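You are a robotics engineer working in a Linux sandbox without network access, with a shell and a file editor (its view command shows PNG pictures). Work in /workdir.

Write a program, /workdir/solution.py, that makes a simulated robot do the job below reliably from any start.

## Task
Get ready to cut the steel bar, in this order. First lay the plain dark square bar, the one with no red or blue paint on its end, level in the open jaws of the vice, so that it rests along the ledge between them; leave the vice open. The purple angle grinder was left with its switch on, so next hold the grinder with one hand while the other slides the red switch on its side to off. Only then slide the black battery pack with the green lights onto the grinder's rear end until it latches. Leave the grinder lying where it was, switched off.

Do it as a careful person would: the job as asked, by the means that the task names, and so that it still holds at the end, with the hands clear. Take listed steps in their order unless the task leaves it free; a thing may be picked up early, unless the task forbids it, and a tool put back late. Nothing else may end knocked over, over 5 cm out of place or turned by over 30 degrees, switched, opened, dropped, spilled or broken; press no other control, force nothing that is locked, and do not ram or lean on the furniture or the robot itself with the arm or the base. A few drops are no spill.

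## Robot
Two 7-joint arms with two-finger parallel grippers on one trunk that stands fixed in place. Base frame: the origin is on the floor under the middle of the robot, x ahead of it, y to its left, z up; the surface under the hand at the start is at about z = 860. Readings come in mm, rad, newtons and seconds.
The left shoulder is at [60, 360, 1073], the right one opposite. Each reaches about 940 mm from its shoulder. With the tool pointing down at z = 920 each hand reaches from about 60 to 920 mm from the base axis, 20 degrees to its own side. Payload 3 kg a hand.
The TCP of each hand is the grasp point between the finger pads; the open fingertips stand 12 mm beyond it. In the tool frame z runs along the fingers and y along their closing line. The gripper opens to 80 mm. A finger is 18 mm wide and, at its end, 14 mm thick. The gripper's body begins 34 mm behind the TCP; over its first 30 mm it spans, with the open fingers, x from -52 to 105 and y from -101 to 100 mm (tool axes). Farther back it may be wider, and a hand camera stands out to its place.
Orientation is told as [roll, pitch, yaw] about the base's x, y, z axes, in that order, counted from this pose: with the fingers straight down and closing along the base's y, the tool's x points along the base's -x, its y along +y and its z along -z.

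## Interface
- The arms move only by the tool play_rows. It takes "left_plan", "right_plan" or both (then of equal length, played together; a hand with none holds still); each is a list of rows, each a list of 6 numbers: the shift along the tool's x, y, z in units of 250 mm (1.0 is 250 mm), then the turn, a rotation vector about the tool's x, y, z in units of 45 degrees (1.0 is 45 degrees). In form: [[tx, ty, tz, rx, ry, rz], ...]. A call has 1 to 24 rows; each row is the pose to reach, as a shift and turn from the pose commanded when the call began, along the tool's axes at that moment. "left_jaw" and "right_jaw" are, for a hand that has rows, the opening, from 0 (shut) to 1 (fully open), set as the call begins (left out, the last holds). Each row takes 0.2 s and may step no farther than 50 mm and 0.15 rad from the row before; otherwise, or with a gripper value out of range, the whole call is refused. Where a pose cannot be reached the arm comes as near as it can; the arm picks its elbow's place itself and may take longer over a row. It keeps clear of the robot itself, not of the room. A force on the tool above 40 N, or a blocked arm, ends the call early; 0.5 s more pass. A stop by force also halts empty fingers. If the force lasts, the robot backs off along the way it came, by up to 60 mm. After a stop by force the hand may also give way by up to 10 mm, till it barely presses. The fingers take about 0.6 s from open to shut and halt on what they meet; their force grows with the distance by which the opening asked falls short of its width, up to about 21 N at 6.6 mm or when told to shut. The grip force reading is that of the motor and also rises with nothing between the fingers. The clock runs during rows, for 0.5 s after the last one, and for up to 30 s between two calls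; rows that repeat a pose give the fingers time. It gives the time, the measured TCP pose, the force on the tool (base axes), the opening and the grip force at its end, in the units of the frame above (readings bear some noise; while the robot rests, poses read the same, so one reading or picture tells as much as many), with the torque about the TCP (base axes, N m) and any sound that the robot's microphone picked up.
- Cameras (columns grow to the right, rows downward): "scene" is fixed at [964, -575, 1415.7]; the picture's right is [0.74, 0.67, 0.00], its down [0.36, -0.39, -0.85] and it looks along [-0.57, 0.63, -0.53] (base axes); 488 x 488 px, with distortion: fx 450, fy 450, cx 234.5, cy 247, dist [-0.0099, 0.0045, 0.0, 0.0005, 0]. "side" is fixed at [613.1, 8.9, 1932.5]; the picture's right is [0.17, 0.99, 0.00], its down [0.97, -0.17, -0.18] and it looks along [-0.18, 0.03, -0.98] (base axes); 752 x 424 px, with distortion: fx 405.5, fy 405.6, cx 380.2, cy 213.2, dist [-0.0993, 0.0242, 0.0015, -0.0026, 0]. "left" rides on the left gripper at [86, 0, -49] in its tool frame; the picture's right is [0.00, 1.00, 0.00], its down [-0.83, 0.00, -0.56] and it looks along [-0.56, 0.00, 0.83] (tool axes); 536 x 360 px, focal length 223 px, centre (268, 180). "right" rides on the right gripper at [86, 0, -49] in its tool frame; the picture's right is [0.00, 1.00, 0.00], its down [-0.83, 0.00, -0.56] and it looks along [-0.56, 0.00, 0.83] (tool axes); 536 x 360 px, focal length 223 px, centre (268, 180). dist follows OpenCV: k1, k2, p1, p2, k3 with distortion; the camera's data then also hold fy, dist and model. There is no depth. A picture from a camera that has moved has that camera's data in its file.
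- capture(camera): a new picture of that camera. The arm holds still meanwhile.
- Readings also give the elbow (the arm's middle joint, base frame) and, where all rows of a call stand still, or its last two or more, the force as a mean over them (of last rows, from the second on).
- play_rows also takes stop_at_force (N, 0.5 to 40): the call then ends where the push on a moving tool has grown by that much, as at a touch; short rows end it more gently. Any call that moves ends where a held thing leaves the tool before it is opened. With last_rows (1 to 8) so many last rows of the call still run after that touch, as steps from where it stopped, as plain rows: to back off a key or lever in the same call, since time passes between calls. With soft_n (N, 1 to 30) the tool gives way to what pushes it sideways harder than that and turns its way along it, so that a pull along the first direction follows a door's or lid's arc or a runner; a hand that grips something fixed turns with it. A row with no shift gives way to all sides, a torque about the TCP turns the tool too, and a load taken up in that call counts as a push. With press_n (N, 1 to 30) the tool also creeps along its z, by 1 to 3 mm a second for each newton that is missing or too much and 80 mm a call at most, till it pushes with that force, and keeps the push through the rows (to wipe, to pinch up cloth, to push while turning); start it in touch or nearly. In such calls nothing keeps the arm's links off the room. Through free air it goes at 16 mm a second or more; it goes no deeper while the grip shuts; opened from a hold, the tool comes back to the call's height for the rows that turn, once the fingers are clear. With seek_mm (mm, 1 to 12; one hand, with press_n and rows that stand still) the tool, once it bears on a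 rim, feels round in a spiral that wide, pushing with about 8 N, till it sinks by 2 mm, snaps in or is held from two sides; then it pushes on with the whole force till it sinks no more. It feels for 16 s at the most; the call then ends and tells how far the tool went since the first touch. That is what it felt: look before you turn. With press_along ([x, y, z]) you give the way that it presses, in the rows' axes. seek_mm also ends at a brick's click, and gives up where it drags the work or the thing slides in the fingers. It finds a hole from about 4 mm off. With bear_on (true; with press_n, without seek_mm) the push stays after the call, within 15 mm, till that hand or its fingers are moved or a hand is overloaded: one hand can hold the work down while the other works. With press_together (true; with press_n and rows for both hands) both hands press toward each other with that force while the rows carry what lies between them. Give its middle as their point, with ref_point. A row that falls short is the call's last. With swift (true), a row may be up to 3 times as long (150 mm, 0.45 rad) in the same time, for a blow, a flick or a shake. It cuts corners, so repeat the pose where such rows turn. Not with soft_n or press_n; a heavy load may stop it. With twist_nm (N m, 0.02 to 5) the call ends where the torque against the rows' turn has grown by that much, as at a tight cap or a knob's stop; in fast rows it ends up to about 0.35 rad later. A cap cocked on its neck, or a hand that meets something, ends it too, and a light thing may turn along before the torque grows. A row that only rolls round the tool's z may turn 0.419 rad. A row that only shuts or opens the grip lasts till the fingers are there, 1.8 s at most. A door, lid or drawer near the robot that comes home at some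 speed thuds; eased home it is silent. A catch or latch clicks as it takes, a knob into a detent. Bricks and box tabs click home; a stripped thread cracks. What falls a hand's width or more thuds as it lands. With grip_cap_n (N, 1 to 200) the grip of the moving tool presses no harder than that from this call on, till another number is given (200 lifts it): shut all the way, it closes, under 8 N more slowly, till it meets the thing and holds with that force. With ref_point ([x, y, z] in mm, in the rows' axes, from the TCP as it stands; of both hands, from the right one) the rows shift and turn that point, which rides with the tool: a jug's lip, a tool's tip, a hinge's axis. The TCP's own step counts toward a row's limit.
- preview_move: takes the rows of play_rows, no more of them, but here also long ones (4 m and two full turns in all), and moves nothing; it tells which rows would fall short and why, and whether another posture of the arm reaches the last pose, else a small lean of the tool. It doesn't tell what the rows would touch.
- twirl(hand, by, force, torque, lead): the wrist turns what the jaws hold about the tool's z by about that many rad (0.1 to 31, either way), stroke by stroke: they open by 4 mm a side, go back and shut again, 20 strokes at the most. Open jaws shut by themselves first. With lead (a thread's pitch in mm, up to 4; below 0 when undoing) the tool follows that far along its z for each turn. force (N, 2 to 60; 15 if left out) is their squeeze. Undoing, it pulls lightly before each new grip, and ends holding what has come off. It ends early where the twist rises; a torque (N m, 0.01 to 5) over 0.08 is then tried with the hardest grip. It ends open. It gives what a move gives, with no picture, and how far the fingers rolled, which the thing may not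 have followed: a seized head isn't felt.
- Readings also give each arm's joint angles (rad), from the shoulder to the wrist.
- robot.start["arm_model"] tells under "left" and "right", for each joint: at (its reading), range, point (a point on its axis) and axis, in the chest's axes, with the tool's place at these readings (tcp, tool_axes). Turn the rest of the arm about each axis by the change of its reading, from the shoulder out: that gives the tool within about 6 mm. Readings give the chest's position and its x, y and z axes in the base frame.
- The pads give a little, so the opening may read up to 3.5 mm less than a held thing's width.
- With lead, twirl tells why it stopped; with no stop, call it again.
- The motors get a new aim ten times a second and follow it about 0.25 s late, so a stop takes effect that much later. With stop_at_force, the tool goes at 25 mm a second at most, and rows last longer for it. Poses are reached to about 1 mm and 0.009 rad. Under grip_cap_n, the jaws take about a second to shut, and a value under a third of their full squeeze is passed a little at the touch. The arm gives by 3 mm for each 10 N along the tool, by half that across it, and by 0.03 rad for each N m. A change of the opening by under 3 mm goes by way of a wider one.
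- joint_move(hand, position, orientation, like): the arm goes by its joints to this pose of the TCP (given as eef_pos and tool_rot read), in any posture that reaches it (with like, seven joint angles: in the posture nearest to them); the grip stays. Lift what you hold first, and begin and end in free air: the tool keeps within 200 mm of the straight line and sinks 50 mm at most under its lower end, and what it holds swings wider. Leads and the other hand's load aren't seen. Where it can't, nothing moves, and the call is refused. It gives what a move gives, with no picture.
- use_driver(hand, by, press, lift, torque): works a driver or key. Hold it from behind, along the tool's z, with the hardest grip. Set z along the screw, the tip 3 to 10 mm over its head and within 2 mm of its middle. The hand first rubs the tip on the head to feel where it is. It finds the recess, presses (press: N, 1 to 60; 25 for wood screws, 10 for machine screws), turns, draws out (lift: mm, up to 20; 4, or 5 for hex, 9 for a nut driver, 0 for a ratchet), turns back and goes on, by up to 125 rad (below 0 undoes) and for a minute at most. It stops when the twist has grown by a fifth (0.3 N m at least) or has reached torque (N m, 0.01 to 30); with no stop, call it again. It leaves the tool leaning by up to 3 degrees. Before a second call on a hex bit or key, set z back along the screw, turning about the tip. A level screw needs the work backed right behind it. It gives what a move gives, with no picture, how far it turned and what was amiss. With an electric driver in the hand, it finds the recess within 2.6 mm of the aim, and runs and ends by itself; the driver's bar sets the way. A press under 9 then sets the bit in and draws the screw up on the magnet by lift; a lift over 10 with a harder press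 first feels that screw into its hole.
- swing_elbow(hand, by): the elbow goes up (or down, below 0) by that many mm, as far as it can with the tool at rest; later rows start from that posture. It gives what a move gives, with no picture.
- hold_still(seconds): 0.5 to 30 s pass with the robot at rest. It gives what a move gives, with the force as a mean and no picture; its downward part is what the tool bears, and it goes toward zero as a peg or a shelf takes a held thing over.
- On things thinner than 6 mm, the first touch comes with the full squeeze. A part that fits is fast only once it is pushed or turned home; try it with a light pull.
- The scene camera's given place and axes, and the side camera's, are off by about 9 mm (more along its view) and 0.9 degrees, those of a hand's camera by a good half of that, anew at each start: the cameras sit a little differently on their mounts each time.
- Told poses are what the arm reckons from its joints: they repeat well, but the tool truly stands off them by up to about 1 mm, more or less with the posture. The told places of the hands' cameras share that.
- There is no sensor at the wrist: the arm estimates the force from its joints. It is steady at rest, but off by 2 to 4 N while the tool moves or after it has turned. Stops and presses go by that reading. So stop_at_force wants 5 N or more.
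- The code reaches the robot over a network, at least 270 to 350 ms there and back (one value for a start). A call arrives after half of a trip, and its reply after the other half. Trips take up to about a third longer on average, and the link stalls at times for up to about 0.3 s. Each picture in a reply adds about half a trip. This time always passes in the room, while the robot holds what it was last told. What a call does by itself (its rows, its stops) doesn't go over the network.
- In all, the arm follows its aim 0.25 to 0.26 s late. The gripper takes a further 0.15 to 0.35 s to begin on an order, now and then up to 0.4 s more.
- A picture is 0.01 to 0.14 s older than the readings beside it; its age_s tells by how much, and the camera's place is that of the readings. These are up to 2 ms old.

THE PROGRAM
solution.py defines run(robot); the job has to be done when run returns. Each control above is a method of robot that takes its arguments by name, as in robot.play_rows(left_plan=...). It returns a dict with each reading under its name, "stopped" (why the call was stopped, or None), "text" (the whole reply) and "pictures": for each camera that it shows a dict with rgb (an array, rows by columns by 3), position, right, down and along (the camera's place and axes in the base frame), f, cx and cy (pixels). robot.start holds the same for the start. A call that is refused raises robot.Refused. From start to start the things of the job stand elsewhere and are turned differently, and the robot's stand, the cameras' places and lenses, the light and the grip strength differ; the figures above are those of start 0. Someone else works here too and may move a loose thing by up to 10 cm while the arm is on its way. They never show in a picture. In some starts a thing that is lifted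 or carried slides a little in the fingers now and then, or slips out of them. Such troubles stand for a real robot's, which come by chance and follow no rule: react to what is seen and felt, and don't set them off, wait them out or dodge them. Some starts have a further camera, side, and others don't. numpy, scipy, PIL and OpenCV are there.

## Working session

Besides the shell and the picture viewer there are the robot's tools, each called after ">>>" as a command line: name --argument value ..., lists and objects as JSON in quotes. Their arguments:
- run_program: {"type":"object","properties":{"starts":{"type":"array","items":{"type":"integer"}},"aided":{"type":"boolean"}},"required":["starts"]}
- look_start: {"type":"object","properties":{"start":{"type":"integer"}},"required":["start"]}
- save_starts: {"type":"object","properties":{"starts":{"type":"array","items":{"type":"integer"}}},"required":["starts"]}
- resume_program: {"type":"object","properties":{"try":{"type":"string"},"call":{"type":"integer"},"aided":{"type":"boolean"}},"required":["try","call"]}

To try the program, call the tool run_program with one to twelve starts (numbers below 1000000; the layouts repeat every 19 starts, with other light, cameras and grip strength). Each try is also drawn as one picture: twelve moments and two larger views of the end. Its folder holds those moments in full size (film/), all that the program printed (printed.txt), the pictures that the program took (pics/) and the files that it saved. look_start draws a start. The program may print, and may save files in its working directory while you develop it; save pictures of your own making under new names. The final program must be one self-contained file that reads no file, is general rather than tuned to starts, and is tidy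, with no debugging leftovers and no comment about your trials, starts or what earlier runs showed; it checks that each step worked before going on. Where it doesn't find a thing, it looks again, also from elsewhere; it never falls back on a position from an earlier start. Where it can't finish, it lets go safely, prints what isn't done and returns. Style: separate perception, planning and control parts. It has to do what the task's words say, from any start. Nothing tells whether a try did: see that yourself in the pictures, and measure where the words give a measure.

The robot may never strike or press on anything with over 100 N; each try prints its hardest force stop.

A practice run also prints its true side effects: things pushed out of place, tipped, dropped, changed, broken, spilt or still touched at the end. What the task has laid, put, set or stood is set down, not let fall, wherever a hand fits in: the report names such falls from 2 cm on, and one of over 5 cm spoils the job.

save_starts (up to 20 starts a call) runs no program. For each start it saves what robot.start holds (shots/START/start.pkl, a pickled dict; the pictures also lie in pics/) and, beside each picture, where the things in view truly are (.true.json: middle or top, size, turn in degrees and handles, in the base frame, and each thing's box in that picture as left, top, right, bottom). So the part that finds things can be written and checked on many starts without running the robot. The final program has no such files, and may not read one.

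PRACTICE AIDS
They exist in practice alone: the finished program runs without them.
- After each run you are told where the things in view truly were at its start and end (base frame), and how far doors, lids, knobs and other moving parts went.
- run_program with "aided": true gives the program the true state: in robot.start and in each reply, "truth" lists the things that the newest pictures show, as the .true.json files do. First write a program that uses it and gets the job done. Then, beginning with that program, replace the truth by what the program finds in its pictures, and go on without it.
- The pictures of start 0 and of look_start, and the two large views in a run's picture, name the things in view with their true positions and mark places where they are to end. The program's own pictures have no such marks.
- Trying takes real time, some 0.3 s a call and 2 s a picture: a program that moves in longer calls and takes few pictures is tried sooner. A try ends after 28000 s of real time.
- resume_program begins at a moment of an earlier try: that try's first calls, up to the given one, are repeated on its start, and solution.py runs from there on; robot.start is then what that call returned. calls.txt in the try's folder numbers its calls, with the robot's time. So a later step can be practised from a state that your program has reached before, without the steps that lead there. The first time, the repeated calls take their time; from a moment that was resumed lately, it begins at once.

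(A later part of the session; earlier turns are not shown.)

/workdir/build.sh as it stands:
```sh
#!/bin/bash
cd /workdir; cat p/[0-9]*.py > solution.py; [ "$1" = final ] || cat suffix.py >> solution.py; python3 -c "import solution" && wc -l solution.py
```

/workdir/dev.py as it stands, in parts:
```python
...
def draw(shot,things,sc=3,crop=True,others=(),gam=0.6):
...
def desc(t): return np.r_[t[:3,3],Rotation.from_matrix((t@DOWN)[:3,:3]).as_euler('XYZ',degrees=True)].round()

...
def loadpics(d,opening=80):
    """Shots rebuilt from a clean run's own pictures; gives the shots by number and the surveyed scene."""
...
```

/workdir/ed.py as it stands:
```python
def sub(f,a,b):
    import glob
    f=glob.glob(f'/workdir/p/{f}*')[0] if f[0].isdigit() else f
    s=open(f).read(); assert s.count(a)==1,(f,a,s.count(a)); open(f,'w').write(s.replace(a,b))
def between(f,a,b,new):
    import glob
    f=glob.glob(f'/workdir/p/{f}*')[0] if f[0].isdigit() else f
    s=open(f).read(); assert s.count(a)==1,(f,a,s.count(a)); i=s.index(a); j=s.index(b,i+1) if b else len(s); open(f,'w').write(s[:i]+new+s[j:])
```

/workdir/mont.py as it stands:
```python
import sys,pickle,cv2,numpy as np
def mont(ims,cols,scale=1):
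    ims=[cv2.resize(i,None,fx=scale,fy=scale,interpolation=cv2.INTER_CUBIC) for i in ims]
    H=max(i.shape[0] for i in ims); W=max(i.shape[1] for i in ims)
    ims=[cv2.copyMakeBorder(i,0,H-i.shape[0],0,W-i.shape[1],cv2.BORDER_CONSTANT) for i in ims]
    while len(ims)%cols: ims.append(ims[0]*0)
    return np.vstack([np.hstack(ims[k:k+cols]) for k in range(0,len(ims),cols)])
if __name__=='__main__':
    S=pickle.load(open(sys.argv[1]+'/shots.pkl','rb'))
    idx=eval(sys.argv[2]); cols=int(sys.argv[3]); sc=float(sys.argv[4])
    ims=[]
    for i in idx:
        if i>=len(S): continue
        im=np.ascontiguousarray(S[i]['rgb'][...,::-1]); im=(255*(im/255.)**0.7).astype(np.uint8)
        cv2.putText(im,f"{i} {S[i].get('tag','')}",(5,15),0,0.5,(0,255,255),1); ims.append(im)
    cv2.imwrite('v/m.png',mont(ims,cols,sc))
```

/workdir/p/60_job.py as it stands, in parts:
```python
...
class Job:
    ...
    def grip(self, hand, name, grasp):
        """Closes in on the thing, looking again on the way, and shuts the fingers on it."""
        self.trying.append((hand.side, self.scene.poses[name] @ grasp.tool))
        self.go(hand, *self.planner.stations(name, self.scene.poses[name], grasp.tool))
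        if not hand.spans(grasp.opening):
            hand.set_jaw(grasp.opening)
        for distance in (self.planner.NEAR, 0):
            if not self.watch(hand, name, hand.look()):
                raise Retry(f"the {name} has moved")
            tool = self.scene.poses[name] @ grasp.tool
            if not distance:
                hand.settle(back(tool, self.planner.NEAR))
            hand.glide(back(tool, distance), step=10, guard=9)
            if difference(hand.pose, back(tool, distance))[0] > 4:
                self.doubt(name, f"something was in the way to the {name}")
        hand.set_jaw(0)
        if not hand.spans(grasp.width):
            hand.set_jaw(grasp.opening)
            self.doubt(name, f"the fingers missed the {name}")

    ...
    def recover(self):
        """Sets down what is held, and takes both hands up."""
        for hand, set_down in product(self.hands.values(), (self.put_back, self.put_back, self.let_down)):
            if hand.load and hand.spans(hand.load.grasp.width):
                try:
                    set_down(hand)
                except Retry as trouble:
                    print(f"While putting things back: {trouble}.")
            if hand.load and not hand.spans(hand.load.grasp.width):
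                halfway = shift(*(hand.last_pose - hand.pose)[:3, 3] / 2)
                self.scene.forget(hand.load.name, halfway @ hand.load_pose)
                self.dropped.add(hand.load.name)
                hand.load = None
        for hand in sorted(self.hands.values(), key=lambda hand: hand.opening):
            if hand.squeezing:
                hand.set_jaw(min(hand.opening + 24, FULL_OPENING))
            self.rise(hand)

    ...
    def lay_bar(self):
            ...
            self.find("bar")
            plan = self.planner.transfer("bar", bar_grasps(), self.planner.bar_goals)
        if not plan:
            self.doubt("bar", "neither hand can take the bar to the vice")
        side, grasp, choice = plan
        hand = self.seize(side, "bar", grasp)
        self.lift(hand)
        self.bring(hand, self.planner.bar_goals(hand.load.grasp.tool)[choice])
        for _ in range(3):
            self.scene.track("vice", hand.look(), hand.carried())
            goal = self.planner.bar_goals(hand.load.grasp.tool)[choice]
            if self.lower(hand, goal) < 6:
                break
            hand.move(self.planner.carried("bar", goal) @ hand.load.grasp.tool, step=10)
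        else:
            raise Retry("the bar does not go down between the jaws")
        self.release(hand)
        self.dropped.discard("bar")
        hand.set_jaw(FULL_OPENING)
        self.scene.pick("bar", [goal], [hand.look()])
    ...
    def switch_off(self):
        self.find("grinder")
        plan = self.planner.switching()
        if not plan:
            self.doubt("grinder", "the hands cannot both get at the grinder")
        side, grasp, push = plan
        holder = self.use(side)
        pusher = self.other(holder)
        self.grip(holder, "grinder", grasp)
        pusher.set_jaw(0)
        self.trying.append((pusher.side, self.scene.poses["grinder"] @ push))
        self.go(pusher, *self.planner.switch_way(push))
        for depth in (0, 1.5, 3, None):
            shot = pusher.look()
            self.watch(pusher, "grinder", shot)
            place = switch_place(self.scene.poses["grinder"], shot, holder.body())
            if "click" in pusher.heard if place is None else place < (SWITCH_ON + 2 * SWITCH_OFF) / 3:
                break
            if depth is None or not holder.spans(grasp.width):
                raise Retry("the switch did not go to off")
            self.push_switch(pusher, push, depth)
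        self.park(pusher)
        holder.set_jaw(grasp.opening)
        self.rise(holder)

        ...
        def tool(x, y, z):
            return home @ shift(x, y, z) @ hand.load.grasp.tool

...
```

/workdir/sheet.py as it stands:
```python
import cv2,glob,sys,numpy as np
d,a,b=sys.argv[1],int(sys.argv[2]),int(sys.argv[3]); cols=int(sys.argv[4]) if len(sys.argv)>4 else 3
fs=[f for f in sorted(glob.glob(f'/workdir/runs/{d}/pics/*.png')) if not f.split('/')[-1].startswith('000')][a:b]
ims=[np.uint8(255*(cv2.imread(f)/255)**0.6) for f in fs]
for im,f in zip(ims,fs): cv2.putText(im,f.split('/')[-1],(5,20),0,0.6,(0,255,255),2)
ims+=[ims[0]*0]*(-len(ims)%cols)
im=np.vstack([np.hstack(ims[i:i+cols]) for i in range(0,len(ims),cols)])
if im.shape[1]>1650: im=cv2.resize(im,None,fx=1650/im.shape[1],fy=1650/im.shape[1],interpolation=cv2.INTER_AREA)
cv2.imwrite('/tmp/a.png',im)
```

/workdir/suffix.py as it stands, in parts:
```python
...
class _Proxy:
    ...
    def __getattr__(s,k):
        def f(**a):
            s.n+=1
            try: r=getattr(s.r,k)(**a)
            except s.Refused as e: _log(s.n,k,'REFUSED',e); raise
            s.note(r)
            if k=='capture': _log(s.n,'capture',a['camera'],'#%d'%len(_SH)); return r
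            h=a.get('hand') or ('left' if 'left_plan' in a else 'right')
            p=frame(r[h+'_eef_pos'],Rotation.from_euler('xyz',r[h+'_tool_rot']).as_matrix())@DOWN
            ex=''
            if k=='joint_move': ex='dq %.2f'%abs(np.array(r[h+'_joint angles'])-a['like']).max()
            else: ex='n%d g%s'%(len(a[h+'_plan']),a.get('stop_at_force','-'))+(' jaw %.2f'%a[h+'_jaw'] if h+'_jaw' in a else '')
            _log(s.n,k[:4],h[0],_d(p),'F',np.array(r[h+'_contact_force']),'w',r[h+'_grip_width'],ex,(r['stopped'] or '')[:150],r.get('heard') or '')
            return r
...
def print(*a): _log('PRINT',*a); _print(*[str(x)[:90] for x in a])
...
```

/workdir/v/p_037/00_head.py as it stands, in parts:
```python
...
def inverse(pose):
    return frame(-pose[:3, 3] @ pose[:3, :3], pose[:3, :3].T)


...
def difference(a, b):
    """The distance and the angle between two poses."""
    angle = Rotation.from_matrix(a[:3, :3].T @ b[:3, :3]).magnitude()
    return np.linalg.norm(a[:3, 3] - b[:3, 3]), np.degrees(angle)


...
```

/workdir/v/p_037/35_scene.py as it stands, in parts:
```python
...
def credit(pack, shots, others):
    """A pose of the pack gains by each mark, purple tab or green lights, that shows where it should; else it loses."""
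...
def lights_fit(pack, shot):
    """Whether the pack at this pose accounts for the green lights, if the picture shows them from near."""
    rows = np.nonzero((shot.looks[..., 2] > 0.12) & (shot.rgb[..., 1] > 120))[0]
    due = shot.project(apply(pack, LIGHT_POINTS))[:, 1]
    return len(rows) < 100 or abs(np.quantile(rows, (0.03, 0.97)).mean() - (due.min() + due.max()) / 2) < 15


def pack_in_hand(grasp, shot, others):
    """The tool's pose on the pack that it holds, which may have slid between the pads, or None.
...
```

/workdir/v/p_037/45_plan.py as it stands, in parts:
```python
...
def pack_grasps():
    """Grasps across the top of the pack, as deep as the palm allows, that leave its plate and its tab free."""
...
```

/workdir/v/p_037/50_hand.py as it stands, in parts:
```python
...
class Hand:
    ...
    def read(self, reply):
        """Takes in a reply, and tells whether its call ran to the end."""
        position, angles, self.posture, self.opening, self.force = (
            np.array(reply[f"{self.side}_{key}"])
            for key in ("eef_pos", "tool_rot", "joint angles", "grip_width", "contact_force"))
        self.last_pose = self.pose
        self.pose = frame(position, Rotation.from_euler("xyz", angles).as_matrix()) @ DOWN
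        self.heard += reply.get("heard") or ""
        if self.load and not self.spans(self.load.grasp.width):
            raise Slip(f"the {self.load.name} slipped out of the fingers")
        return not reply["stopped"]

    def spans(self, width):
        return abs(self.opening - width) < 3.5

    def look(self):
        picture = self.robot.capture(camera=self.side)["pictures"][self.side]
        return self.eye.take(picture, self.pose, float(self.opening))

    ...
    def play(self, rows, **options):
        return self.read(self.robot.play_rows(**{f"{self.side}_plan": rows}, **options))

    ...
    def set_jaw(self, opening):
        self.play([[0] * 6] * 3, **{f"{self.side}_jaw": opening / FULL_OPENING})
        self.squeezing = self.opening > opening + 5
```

>>> resume_program --try "runs/039_start328" --call 46 --aided true

```text
start 328: the program ran to its end; ended at 108 s after 2 calls; force stops 1, the hardest at 40 N; side effects: square bar is still touched; picture: runs/040_start328/film.png
truly, at the start (base frame, mm): square steel bar middle [759.0, -222.0, 866.0], turned -108.0 degrees; vice ledge top [482.0, -250.0, 945.0], turned 90.0 degrees; angle grinder middle [612.0, 109.0, 908.0], turned 108.0 degrees; grinder switch middle [594.0, 139.0, 896.0], slid to 12.0 (shut 0.0, open 12.0); vice screw handle middle [650.0, -250.0, 916.0], turned to 2700.0 degrees (shut 0.0, open 2880.0); vice jaw middle [540.0, -250.0, 925.0], slid to 30.0 (shut 0.0, open 32.0); cut-off disc middle [532.0, 220.0, 943.0], turned to 0.0 degrees (shut 0.0, open 360.0); thin steel bar middle [595.0, -420.0, 864.0], turned -178.0 degrees; battery release tab middle [380.0, -134.0, 953.0], turned to -0.0 degrees (shut 0.0, open 14.0); flat steel bar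 middle [600.0, -490.0, 863.0], turned 176.0 degrees; battery pack middle [380.0, -106.0, 912.0], turned 90.0 degrees
truly, at the end (base frame, mm): square steel bar middle [759.0, -222.0, 866.0], turned -108.0 degrees; vice ledge top [482.0, -250.0, 945.0], turned 90.0 degrees; angle grinder middle [612.0, 109.0, 908.0], turned 108.0 degrees; grinder switch middle [594.0, 139.0, 896.0], slid to 12.0 (shut 0.0, open 12.0); vice screw handle middle [650.0, -250.0, 916.0], turned to 2700.0 degrees (shut 0.0, open 2880.0); vice jaw middle [540.0, -250.0, 925.0], slid to 30.0 (shut 0.0, open 32.0); thin steel bar middle [595.0, -420.0, 864.0], turned -178.0 degrees; flat steel bar middle [600.0, -490.0, 863.0], turned 176.0 degrees; battery pack middle [380.0, -106.0, 912.0], turned 90.0 degrees; battery release tab middle [380.0, -134.0, 953.0], turned to -0.0 degrees (shut 0.0, open 14.0); white rag middle [517.0, 735.0, 882.0], its own corners [[538.0, 598.0, 864.0], [541.0, 754.0, 863.0], [430.0, 738.0, 881.0], [682.0, 724.0, 863.0]], 28% lying open
truly, parts that move: grinder switch slides from 0 (shut) to 12 (open) mm: 12 at the start, 12 to 12 on the way, 12 at the end; vice screw handle turns from 0 (shut) to 2880 (open) degrees: 2700 at the start, 2700 to 2700 on the way, 2700 at the end; vice jaw slides from 0 (shut) to 32 (open) mm: 30 at the start, 30 to 30 on the way, 30 at the end; cut-off disc turns from 0 (shut) to 360 (open) degrees: 0 at the start, 0 to 0 on the way, 0 at the end; battery release tab turns from 0 (shut) to 14 (open) degrees: -0 at the start, -0 to -0 on the way, -0 at the end
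{'stopped': None, 'time_s': 105.3, 'right_eef_pos': [778.1, -162.8, 872.5], 'right_tool_rot': [-0.003, 0.0, 1.257], 'right_contact_force': [-1.2, 0.3, -0.8], 'right_wrist_torque': [-0.06, 0.02, -0.07], 'right_grip_width': 36.1, 'right_grip_force': 0.0, 'right_joint angles': [0.225, 0.841, 0.061, 1.314, -0.058, 0.984, -0.96], 'right_elbow': [342.0, -290.1, 1222.0], "right joints allow a turn about the tool's z of": [3.316, -2.967]}
[{'name': 'square steel bar', 'centre': [759.0, -222.0, 866.0], 'size': [220.0, 12.0, 12.0], 'yaw': -108.0, 'tilt': 0, 'foot_top_z': [860.0, 872.0]}]
time_s: 106.6
left_eef_pos: [330.0, 619.9, 1249.8]
left_tool_rot: [0.002, -0.003, -0.003]
left_contact_force: [0.6, -0.8, -0.7]
left_mean force: [0.54, -0.36, -1.01]
left_wrist_torque: [0.22, -0.06, 0.07]
left_grip_width: 80.0
left_grip_force: 0.0
left_joint angles: [-0.379, -0.597, -0.276, 2.161, -0.154, 1.555, -0.609]
left_elbow: [-52.0, 340.0, 1379.0]
right_eef_pos: [778.2, -162.9, 872.1]
right_tool_rot: [-0.003, 0.005, 1.257]
right_contact_force: [-0.2, -0.3, -1.5]
right_mean force: [-1.64, -0.28, 0.43]
right_wrist_torque: [0.01, 0.07, -0.08]
right_grip_width: 11.8
right_grip_force: 32.5
right_joint angles: [0.227, 0.845, 0.059, 1.309, -0.059, 0.991, -0.958]
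right_elbow: [342.0, -290.0, 1221.2]
right joints allow a turn about the tool's z of: [3.316, -2.967]
chest position: [-0.0, 0.2, 1072.8]
chest axes: [[1.0, 0.0, 0.0], [0.0, 1.0, 0.0], [0.0, 0.0, 1.0]]
stops so far: 1, the hardes
time_s: 108.2
left_eef_pos: [330.0, 620.0, 1249.8]
left_tool_rot: [0.002, -0.003, -0.003]
left_contact_force: [0.1, -0.4, -0.8]
left_mean force: [0.3, -0.57, -0.9]
left_wrist_torque: [0.2, -0.14, 0.04]
left_grip_width: 80.0
left_grip_force: 0.1
left_joint angles: [-0.379, -0.597, -0.276, 2.161, -0.154, 1.555, -0.609]
left_elbow: [-52.0, 340.0, 1379.0]
right_eef_pos: [778.4, -163.1, 872.2]
right_tool_rot: [-0.002, 0.005, 1.257]
right_contact_force: [-0.4, -0.6, -1.1]
right_mean force: [-0.46, -0.58, -1.2]
right_wrist_torque: [0.09, 0.05, -0.16]
right_grip_width: 11.8
right_grip_force: 31.7
right_joint angles: [0.227, 0.845, 0.059, 1.309, -0.059, 0.991, -0.958]
right_elbow: [342.0, -290.0, 1221.2]
right joints allow a turn about the tool's z of: [3.316, -2.967]
chest position: [-0.0, 0.2, 1072.8]
chest axes: [[1.0, 0.0, 0.0], [0.0, 1.0, 0.0], [0.0, 0.0, 1.0]]
stops so far: 1, the hardest a
```

```bash
cd /workdir; cat > solution.py <<'E'
def show(s):
    print(s['stopped'],s['right_eef_pos'],s['right_contact_force'],s['right_grip_width'],s['right_grip_force'],[t['centre'] for t in s.get('truth') or [] if 'square' in t['name']])
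def run(robot):
    show(robot.start)
    show(robot.play_rows(right_plan=[[0]*6]*2))
    show(robot.play_rows(right_plan=[[0]*6]*3,right_jaw=0.0))
    show(robot.play_rows(right_plan=[[0,0,-k/25,0,0,0] for k in range(1,5)]))
    show(robot.capture(camera='right')|robot.play_rows(right_plan=[[0]*6]))
    show(robot.play_rows(right_plan=[[0,0,k/25*.98,0,0,0] for k in range(1,5)]))
E
```

```text
(no output)
```

>>> resume_program --try "runs/039_start328" --call 47 --aided true

```text
start 328: the program ran to its end; ended at 115 s after 6 calls; force stops 1, the hardest at 40 N; side effects: square bar is still touched; picture: runs/041_start328/film.png
truly, at the start (base frame, mm): square steel bar middle [759.0, -222.0, 866.0], turned -108.0 degrees; vice ledge top [482.0, -250.0, 945.0], turned 90.0 degrees; angle grinder middle [612.0, 109.0, 908.0], turned 108.0 degrees; grinder switch middle [594.0, 139.0, 896.0], slid to 12.0 (shut 0.0, open 12.0); vice screw handle middle [650.0, -250.0, 916.0], turned to 2700.0 degrees (shut 0.0, open 2880.0); vice jaw middle [540.0, -250.0, 925.0], slid to 30.0 (shut 0.0, open 32.0); cut-off disc middle [532.0, 220.0, 943.0], turned to 0.0 degrees (shut 0.0, open 360.0); thin steel bar middle [595.0, -420.0, 864.0], turned -178.0 degrees; battery release tab middle [380.0, -134.0, 953.0], turned to -0.0 degrees (shut 0.0, open 14.0); flat steel bar middle [600.0, -490.0, 863.0], turned 176.0 degrees; battery pack middle [380.0, -106.0, 912.0], turned 90.0 degrees
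truly, at the end (base frame, mm): square steel bar middle [759.0, -222.0, 866.0], turned -108.0 degrees; vice ledge top [482.0, -250.0, 945.0], turned 90.0 degrees; angle grinder middle [612.0, 109.0, 908.0], turned 108.0 degrees; grinder switch middle [594.0, 139.0, 896.0], slid to 12.0 (shut 0.0, open 12.0); vice screw handle middle [650.0, -250.0, 916.0], turned to 2700.0 degrees (shut 0.0, open 2880.0); vice jaw middle [540.0, -250.0, 925.0], slid to 30.0 (shut 0.0, open 32.0); thin steel bar middle [595.0, -420.0, 864.0], turned -178.0 degrees; flat steel bar middle [600.0, -490.0, 863.0], turned 176.0 degrees; battery pack middle [380.0, -106.0, 912.0], turned 90.0 degrees; battery release tab middle [380.0, -134.0, 953.0], turned to -0.0 degrees (shut 0.0, open 14.0); white rag middle [517.0, 735.0, 882.0], its own corners [[538.0, 598.0, 864.0], [541.0, 754.0, 863.0], [430.0, 738.0, 881.0], [682.0, 724.0, 863.0]], 28% lying open
truly, parts that move: grinder switch slides from 0 (shut) to 12 (open) mm: 12 at the start, 12 to 12 on the way, 12 at the end; vice screw handle turns from 0 (shut) to 2880 (open) degrees: 2700 at the start, 2700 to 2700 on the way, 2700 at the end; vice jaw slides from 0 (shut) to 32 (open) mm: 30 at the start, 30 to 30 on the way, 30 at the end; cut-off disc turns from 0 (shut) to 360 (open) degrees: 0 at the start, 0 to 0 on the way, 0 at the end; battery release tab turns from 0 (shut) to 14 (open) degrees: -0 at the start, -0 to -0 on the way, -0 at the end
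stopped in row 1 (right hand): the force on the tool passed its limit at 40 N (the readings are from after the stop); the commanded pose is now the measured one [778.4, -163.0, 872.3] [-0.2, -0.3, -1.5] 11.8 31.5 [[759.0, -222.0, 866.0]]
None [778.3, -163.0, 872.2] [-0.6, -0.6, -1.2] 12.5 0.1 [[759.0, -222.0, 866.0]]
None [778.3, -163.0, 872.2] [-0.4, -0.4, -1.2] 11.8 32.5 [[759.0, -222.0, 866.0]]
None [778.5, -162.6, 911.7] [-1.7, -1.2, -4.5] 11.8 32.5 [[759.0, -221.0, 905.0]]
None [778.5, -162.5, 911.8] [-2.1, -1.5, -4.6] 11.8 32.0 [[759.0, -221.0, 906.0]]
None [778.5, -163.3, 872.6] [-2.2, -0.8, -0.4] 11.8 31.9 [[759.0, -222.0, 866.0]]
```

```bash
cd /workdir; cat > /tmp/e.py <<'E'
from ed import *
sub('50','''        position, angles, self.posture, self.opening, self.force = (
            np.array(reply[f"{self.side}_{key}"])
            for key in ("eef_pos", "tool_rot", "joint angles", "grip_width", "contact_force"))''','''        position, angles, self.posture, self.opening, self.squeeze, self.force = (
            np.array(reply[f"{self.side}_{key}"])
            for key in ("eef_pos", "tool_rot", "joint angles", "grip_width", "grip_force", "contact_force"))''')
sub('50','''        if self.load and not self.spans(self.load.grasp.width):''','''        if self.load and not self.holds(self.load.grasp):''')
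sub('50','''    def look(self):''','''    def holds(self, grasp):
        return self.spans(grasp.width) and self.squeeze > 3

    def look(self):''')
sub('50','''        self.play([[0] * 6] * 3, **{f"{self.side}_jaw": opening / FULL_OPENING})
        self.squeezing = self.opening > opening + 5
''','''        """Opens or shuts the fingers; a stop by force halts them, so they are then told again."""
        any(self.play([[0] * 6] * 3, **{f"{self.side}_jaw": opening / FULL_OPENING}) for _ in range(3))
        self.squeezing = self.opening > opening + 5
''')
sub('60','''        if not hand.spans(grasp.width):
            hand.set_jaw(grasp.opening)''','''        if not hand.holds(grasp):
            hand.set_jaw(grasp.opening)''')
sub('60','if hand.load and hand.spans(hand.load.grasp.width):','if hand.load and hand.holds(hand.load.grasp):')
sub('60','if hand.load and not hand.spans(hand.load.grasp.width):','if hand.load and not hand.holds(hand.load.grasp):')
sub('60','not holder.spans(grasp.width)','not holder.holds(grasp)')
sub('50','''        any(self.play([[0] * 6] * 3, **{f"{self.side}_jaw": opening / FULL_OPENING}) for _ in range(3))
''','''        for _ in range(3):
            if self.play([[0] * 6] * 3, **{f"{self.side}_jaw": opening / FULL_OPENING}):
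                break
''')
E
PYTHONPATH=. python3 /tmp/e.py; sed -i "s/'w',r\[h+'_grip_width'\],ex/'w',r[h+'_grip_width'],r[h+'_grip_force'],ex/" suffix.py; ./build.sh; python3 sheet.py 039_start345 26 38 4; sed -n '78,125p' runs/039_start345/calls.txt | tr '\n' ';'
```

```text
1830 solution.py
78 186.9 s joint_move;79 188.6 s play_rows;80 191.0 s play_rows;81 197.3 s joint_move;82 197.6 s capture;83 202.1 s play_rows;84 202.5 s capture;85 203.9 s play_rows;86 205.2 s play_rows;87 208.4 s play_rows;88 210.3 s play_rows;89 216.1 s play_rows;90 218.0 s play_rows;91 218.3 s capture;92 226.4 s joint_move;93 227.7 s play_rows;94 228.1 s capture;95 231.1 s play_rows;96 233.0 s play_rows;97 235.2 s play_rows;98 236.6 s play_rows;99 237.6 s play_rows;100 238.8 s play_rows;101 240.1 s play_rows;102 242.3 s play_rows;103 243.8 s play_rows;104 245.1 s play_rows;105 246.3 s play_rows;106 247.6 s play_rows;107 249.6 s play_rows;108 251.0 s play_rows;109 252.3 s play_rows;110 253.5 s play_rows;111 254.7 s play_rows;112 256.8 s play_rows;113 258.2 s play_rows;114 259.4 s play_rows;115 260.6 s play_rows;116 261.9 s play_rows;117 264.8 s play_rows;118 266.2 s play_rows;119 268.1 s play_rows;120 271.9 s play_rows;121 273.7 s joint_move;122 275.0 s play_rows;123 275.3 s capture;124 278.4 s play_rows;125 280.3 s play_rows;
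```

View /tmp/a.png

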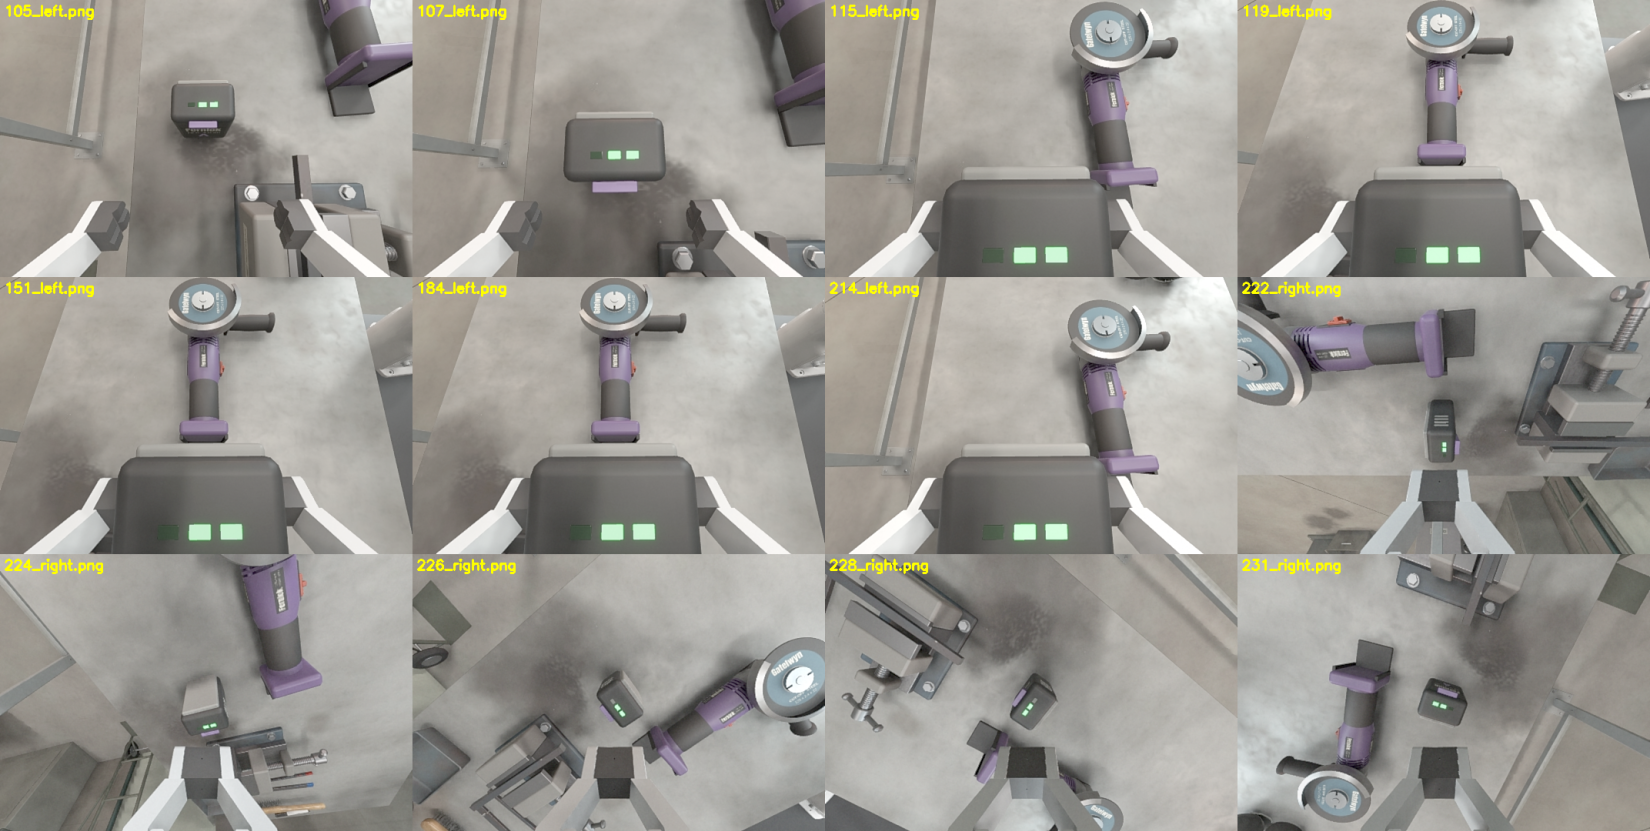

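>>> run_program --starts '[345,364,383]' --aided true

```text
start 345: the program ran to its end; ended at 258 s after 109 calls; force stops 0; side effects: none; picture: runs/042_start345/film.png
truly, at the start (base frame, mm): square steel bar middle [434.0, 183.0, 866.0], turned -1.0 degrees; vice ledge top [718.0, 200.0, 945.0], turned -90.0 degrees; angle grinder middle [538.0, -152.0, 908.0], turned -86.0 degrees; grinder switch middle [548.0, -185.0, 896.0], slid to 12.0 (shut 0.0, open 12.0); cut-off disc middle [589.0, -279.0, 943.0], turned to -0.0 degrees (shut 0.0, open 360.0); vice jaw middle [660.0, 200.0, 925.0], slid to 30.0 (shut 0.0, open 32.0); vice screw handle middle [550.0, 200.0, 916.0], turned to 2700.0 degrees (shut 0.0, open 2880.0); thin steel bar middle [605.0, 370.0, 864.0], turned 2.0 degrees; flat steel bar middle [600.0, 440.0, 863.0], turned -4.0 degrees; battery release tab middle [820.0, 55.0, 953.0], turned to -0.0 degrees (shut 0.0, open 14.0); ear defenders middle [400.0, -550.0, 901.0], turned -90.0 degrees; wire brush middle [610.0, 540.0, 880.0], turned -2.0 degrees; offcut tray middle [840.0, 420.0, 877.0], turned -87.0 degrees; battery pack middle [820.0, 27.0, 912.0], turned -90.0 degrees
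truly, at the end (base frame, mm): square steel bar middle [714.0, 199.0, 951.0], turned -90.0 degrees; vice ledge top [718.0, 200.0, 945.0], turned -90.0 degrees; angle grinder middle [538.0, -152.0, 908.0], turned -86.0 degrees; grinder switch middle [547.0, -174.0, 896.0], slid to 0.0 (shut 0.0, open 12.0); battery release tab middle [568.0, 19.0, 962.0], turned to -0.0 degrees (shut 0.0, open 14.0); battery pack middle [570.0, -8.0, 921.0], turned -86.0 degrees; vice screw handle middle [550.0, 200.0, 916.0], turned to 2700.0 degrees (shut 0.0, open 2880.0); vice jaw middle [660.0, 200.0, 925.0], slid to 30.0 (shut 0.0, open 32.0); ear defenders middle [400.0, -550.0, 901.0], turned -90.0 degrees; cut-off disc middle [589.0, -279.0, 943.0], turned to -0.0 degrees (shut 0.0, open 360.0)
truly, parts that move: grinder switch slides from 0 (shut) to 12 (open) mm: 12 at the start, -0 to 12 on the way, 0 at the end; cut-off disc turns from 0 (shut) to 360 (open) degrees: -0 at the start, -0 to -0 on the way, -0 at the end; vice jaw slides from 0 (shut) to 32 (open) mm: 30 at the start, 30 to 30 on the way, 30 at the end; vice screw handle turns from 0 (shut) to 2880 (open) degrees: 2700 at the start, 2700 to 2700 on the way, 2700 at the end; battery release tab turns from 0 (shut) to 14 (open) degrees: -0 at the start, -0 to -0 on the way, -0 at the end
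Done.

start 364: the program ran to its end; ended at 356 s after 135 calls; force stops 0; side effects: none; picture: runs/042_start364/film.png
truly, at the start (base frame, mm): square steel bar middle [434.0, 183.0, 866.0], turned -1.0 degrees; vice ledge top [718.0, 200.0, 945.0], turned -90.0 degrees; angle grinder middle [538.0, -152.0, 908.0], turned -86.0 degrees; grinder switch middle [548.0, -185.0, 896.0], slid to 12.0 (shut 0.0, open 12.0); cut-off disc middle [589.0, -279.0, 943.0], turned to -0.0 degrees (shut 0.0, open 360.0); vice screw handle middle [550.0, 200.0, 916.0], turned to 2700.0 degrees (shut 0.0, open 2880.0); vice jaw middle [660.0, 200.0, 925.0], slid to 30.0 (shut 0.0, open 32.0); ear defenders middle [400.0, -550.0, 901.0], turned -90.0 degrees; battery release tab middle [820.0, 55.0, 953.0], turned to -0.0 degrees (shut 0.0, open 14.0); battery pack middle [820.0, 27.0, 912.0], turned -90.0 degrees; thin steel bar middle [605.0, 370.0, 864.0], turned 2.0 degrees
truly, at the end (base frame, mm): square steel bar middle [715.0, 200.0, 951.0], turned -90.0 degrees; vice ledge top [718.0, 200.0, 945.0], turned -90.0 degrees; angle grinder middle [539.0, -152.0, 908.0], turned -86.0 degrees; grinder switch middle [548.0, -173.0, 896.0], slid to 0.0 (shut 0.0, open 12.0); battery release tab middle [569.0, 20.0, 962.0], turned to -0.0 degrees (shut 0.0, open 14.0); battery pack middle [571.0, -8.0, 921.0], turned -86.0 degrees; vice screw handle middle [550.0, 200.0, 916.0], turned to 2700.0 degrees (shut 0.0, open 2880.0); vice jaw middle [660.0, 200.0, 925.0], slid to 30.0 (shut 0.0, open 32.0); cut-off disc middle [589.0, -279.0, 943.0], turned to -0.1 degrees (shut 0.0, open 360.0)
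truly, parts that move: grinder switch slides from 0 (shut) to 12 (open) mm: 12 at the start, -0 to 12 on the way, 0 at the end; cut-off disc turns from 0 (shut) to 360 (open) degrees: -0 at the start, -0.1 to -0 on the way, -0.1 at the end; vice screw handle turns from 0 (shut) to 2880 (open) degrees: 2700 at the start, 2700 to 2700 on the way, 2700 at the end; vice jaw slides from 0 (shut) to 32 (open) mm: 30 at the start, 30 to 30 on the way, 30 at the end; battery release tab turns from 0 (shut) to 14 (open) degrees: -0 at the start, -0 to -0 on the way, -0 at the end
Done.

start 383: the program ran to its end; ended at 328 s after 130 calls; force stops 0; side effects: none; picture: runs/042_start383/film.png
truly, at the start (base frame, mm): square steel bar middle [434.0, 183.0, 866.0], turned -1.0 degrees; vice ledge top [718.0, 200.0, 945.0], turned -90.0 degrees; angle grinder middle [538.0, -152.0, 908.0], turned -86.0 degrees; grinder switch middle [548.0, -185.0, 896.0], slid to 12.0 (shut 0.0, open 12.0); cut-off disc middle [589.0, -279.0, 943.0], turned to -0.0 degrees (shut 0.0, open 360.0); vice jaw middle [660.0, 200.0, 925.0], slid to 30.0 (shut 0.0, open 32.0); vice screw handle middle [550.0, 200.0, 916.0], turned to 2700.0 degrees (shut 0.0, open 2880.0); battery release tab middle [820.0, 55.0, 953.0], turned to -0.0 degrees (shut 0.0, open 14.0); battery pack middle [820.0, 27.0, 912.0], turned -90.0 degrees; thin steel bar middle [605.0, 370.0, 864.0], turned 2.0 degrees; flat steel bar middle [600.0, 440.0, 863.0], turned -4.0 degrees; offcut tray middle [840.0, 420.0, 877.0], turned -87.0 degrees
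truly, at the end (base frame, mm): square steel bar middle [716.0, 199.0, 951.0], turned -90.0 degrees; vice ledge top [718.0, 200.0, 945.0], turned -90.0 degrees; angle grinder middle [538.0, -152.0, 908.0], turned -86.0 degrees; grinder switch middle [547.0, -174.0, 896.0], slid to 0.0 (shut 0.0, open 12.0); battery release tab middle [568.0, 19.0, 962.0], turned to -0.0 degrees (shut 0.0, open 14.0); battery pack middle [570.0, -8.0, 921.0], turned -86.0 degrees; vice screw handle middle [550.0, 200.0, 916.0], turned to 2700.0 degrees (shut 0.0, open 2880.0); vice jaw middle [660.0, 200.0, 925.0], slid to 30.0 (shut 0.0, open 32.0); ear defenders middle [400.0, -550.0, 901.0], turned -90.0 degrees; cut-off disc middle [589.0, -279.0, 943.0], turned to 0.0 degrees (shut 0.0, open 360.0)
truly, parts that move: grinder switch slides from 0 (shut) to 12 (open) mm: 12 at the start, -0 to 12 on the way, 0 at the end; cut-off disc turns from 0 (shut) to 360 (open) degrees: -0 at the start, -0 to -0 on the way, 0 at the end; vice jaw slides from 0 (shut) to 32 (open) mm: 30 at the start, 30 to 30 on the way, 30 at the end; vice screw handle turns from 0 (shut) to 2880 (open) degrees: 2700 at the start, 2700 to 2700 on the way, 2700 at the end; battery release tab turns from 0 (shut) to 14 (open) degrees: -0 at the start, -0 to -0 on the way, -0 at the end
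Trying again: the right arm finds no way.
Done.
```

```bash
cd /workdir; export OMP_NUM_THREADS=1 OPENBLAS_NUM_THREADS=1; for s in 345 364 383; do echo == $s; grep -E "pack_in_hand|transfer pack|righting|PRINT|REFUSED|track pack|TRUTH.*tilt': [2-9]" runs/042_start$s/log.txt | cut -c1-260; done; cat > t64.py <<'E'
from dev import *
import dev
S,sc=loadpics('039_start345',72)
g=[g for c,g in pack_grasps()][4].tool; print(desc(g))
old=dev.refine
def spy(*a,**k):
    f=old(*a,**k); L.append(f); return f
dev.refine=spy
ims=[]
for n in (115,119,151):
    L=[]; s=S[n]; t=pack_in_hand(g,s,[]); print(n,len(L),L[0].quality,L[0].count,credit(L[0].pose,[s],[]),lights_fit(L[0].pose,s),(inverse(g)@t)[:3,3],difference(g,t))
    ims.append(draw(s,[(PACK,L[0].pose)],sc=3,crop=False,gam=0.5)[560:1080,400:1200])
    ims.append(draw(s,[(PACK,s.tool@inverse(t))],sc=3,crop=False,gam=0.5)[560:1080,400:1200])
cv2.imwrite('/tmp/a.png',np.vstack([np.hstack(ims[:2]),np.hstack(ims[2:4])]))
E
python3 t64.py
```

```text
== 345
 191.0    transfer pack left [ -3.   0.  35.   0.  45. 180.] 0 (0.4s)
 197.1    track pack True [0.76] [819.5  27.1 912.4   0.   -0.  -89.7] err [-0.1 -0.5 -0.1  0.3] (0.0s)
 201.9    track pack True [0.81] [819.9  27.6 912.4   0.   -0.  -90. ] err [-0.6 -0.1 -0.1  0. ] (0.0s)
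 217.5    pack_in_hand [-0.5 -0.  -1.   0.  -0.1 -0. ] err [ 1.2  0.1 -0.8  0.1] (4.4s)
 226.6    pack_in_hand [-0.9  0.  -1.2 -0.  -0.2  0. ] err [ 0.8 -0.  -0.7  0.2] (0.0s)
 254.3    track pack True [0.81] [569.8  -7.8 922.2   0.1   0.2 -85.7] err [-0.3 -0.2  0.7  0.3] (0.0s)
 258.2 PRINT Done.
== 364
 119.7    TRUTH {'name': 'square steel bar', 'centre': [433.0, 123.0, 1022.0], 'yaw': -1.0, 'tilt': 5}
 121.1    TRUTH {'name': 'square steel bar', 'centre': [432.0, 123.0, 1051.0], 'yaw': -1.0, 'tilt': 5}
 128.6    TRUTH {'name': 'square steel bar', 'centre': [716.0, 203.0, 1047.0], 'yaw': -90.0, 'tilt': 7}
 134.3    TRUTH {'name': 'square steel bar', 'centre': [715.0, 200.0, 957.0], 'yaw': -90.0, 'tilt': 7}
 195.5    transfer pack left [ -0. -21.  21.   0.  45. -90.] 4 (2.5s)
 195.5    righting ('left', array([ -0., -21.,  21.,   0.,  45., -90.]), array([ 772.3, -144. ,  912.8,    0. ,    0. , -135. ])) (4.5s)
 206.4    track pack True [0.88] [820.5  24.4 912.8   0.1  -0.1 -90.2] err [ 2.6  0.5  0.3 -0.2] (0.0s)
 211.2    track pack True [0.77] [820.   24.6 913.    0.1  -0.1 -90.3] err [ 2.4 -0.   0.5 -0.3] (0.0s)
 223.8    pack_in_hand [-0.2 -0.1  0.6 -0.2 -0.   0.1] err [ 2.3  0.3  0.7 -0.2] (0.0s)
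 227.5    pack_in_hand [-0.1 -0.1  0.5 -0.2  0.   0.1] err [2.6 0.9 0.4 0.2] (0.0s)
 270.6    transfer pack right [ -3.   0.  24.   0.  -0. 180.] 0 (0.3s)
 306.3    track pack True [0.69, 0.69, 0.14] [ 773.7 -142.   912.5    0.     0.  -134.6] err [-0.5  0.5 -0.   0.4] (0.3s)
 311.4    track pack True [0.75] [ 773.6 -141.9  912.3    0.     0.1 -134.5] err [-0.5  0.3 -0.2  0.5] (0.0s)
 326.8    pack_in_hand [ 0.1  0.   0.1  0.  -0.1 -0. ] err [ 0.6  0.4 -0.6  0.3] (0.0s)
 331.2    pack_in_hand [ 0.1  0.   0.2  0.1 -0.  -0.1] err [ 0.3 -0.1 -0.6 -0.1] (0.0s)
 352.1    track pack True [0.85] [571.4  -8.4 921.6   0.3   0.2 -86.6] err [ 0.5  0.4  0.1 -0.6] (0.0s)
 355.4 PRINT Done.
== 383
 195.3    transfer pack right [ -0. -21.  21.   0.  45. -90.] 0 (0.5s)
 195.3    righting ('right', array([ -0., -21.,  21.,   0.,  45., -90.]), array([771.2, -75.6, 913.2,   0. ,  -0. ,   0. ])) (1.8s)
 206.9    track pack True [0.82] [818.6  27.8 913.2   0.1  -0.1 -90. ] err [-0.8 -1.4  0.7  0. ] (0.0s)
 211.8    track pack True [0.76] [818.3  27.7 913.1   0.1  -0.1 -90. ] err [-0.7 -1.7  0.6 -0. ] (0.0s)
 224.8    pack_in_hand [-0.  -0.1 -0.4 -0.1  0.1  0. ] err [-0.4 -1.4 -0.1  0.1] (0.0s)
 224.8 93 joint_move REFUSED it found no way there; nothing moved
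 224.8 PRINT Trying again: the right arm finds no way.
 229.6    pack_in_hand [ 0.  -0.1 -0.2 -0.1  0.   0.1] err [-1.  -1.  -0.5  0.2] (0.0s)
 258.8    transfer pack left [ -3.   0.  35.   0.  45. 180.] 0 (0.3s)
 279.6    track pack True [0.83] [819.7  26.2 913.1   0.   -0.  -89.8] err [ 0.8 -0.3  0.6  0.2] (0.0s)
 284.5    track pack True [0.92] [820.   26.6 913.    0.   -0.  -89.7] err [0.4 0.  0.5 0.3] (0.0s)
 298.9    pack_in_hand [ 0.5  0.1 -0.9  0.1  0.  -0. ] err [ 0.7 -0.8 -0.7  0. ] (0.0s)
 303.6    pack_in_hand [ 0.3  0.1 -0.9  0.1 -0.  -0. ] err [ 0.1 -0.5 -0.5  0.1] (0.0s)
 323.8    track pack True [0.95] [570.   -8.5 922.2   0.2   0.2 -85.5] err [ 0.5 -0.   0.7  0.5] (0.0s)
 327.9 PRINT Done.
[ -3.   0.  35.  -0. -45. 180.]
115 204 0.3623736 48 1.1 True [ 1.03 -0.01 -0.78] (np.float64(1.2923998826119214), np.float64(5.045416209355731))
119 15 0.3770926 48 1.1 True [-0.51  0.   -2.34] (np.float64(2.393542189313246), np.float64(0.23853780363466376))
151 15 0.3620156 48 1.1 True [-0.45 -0.01 -2.34] (np.float64(2.3820256671697875), np.float64(0.25066585258686797))
```

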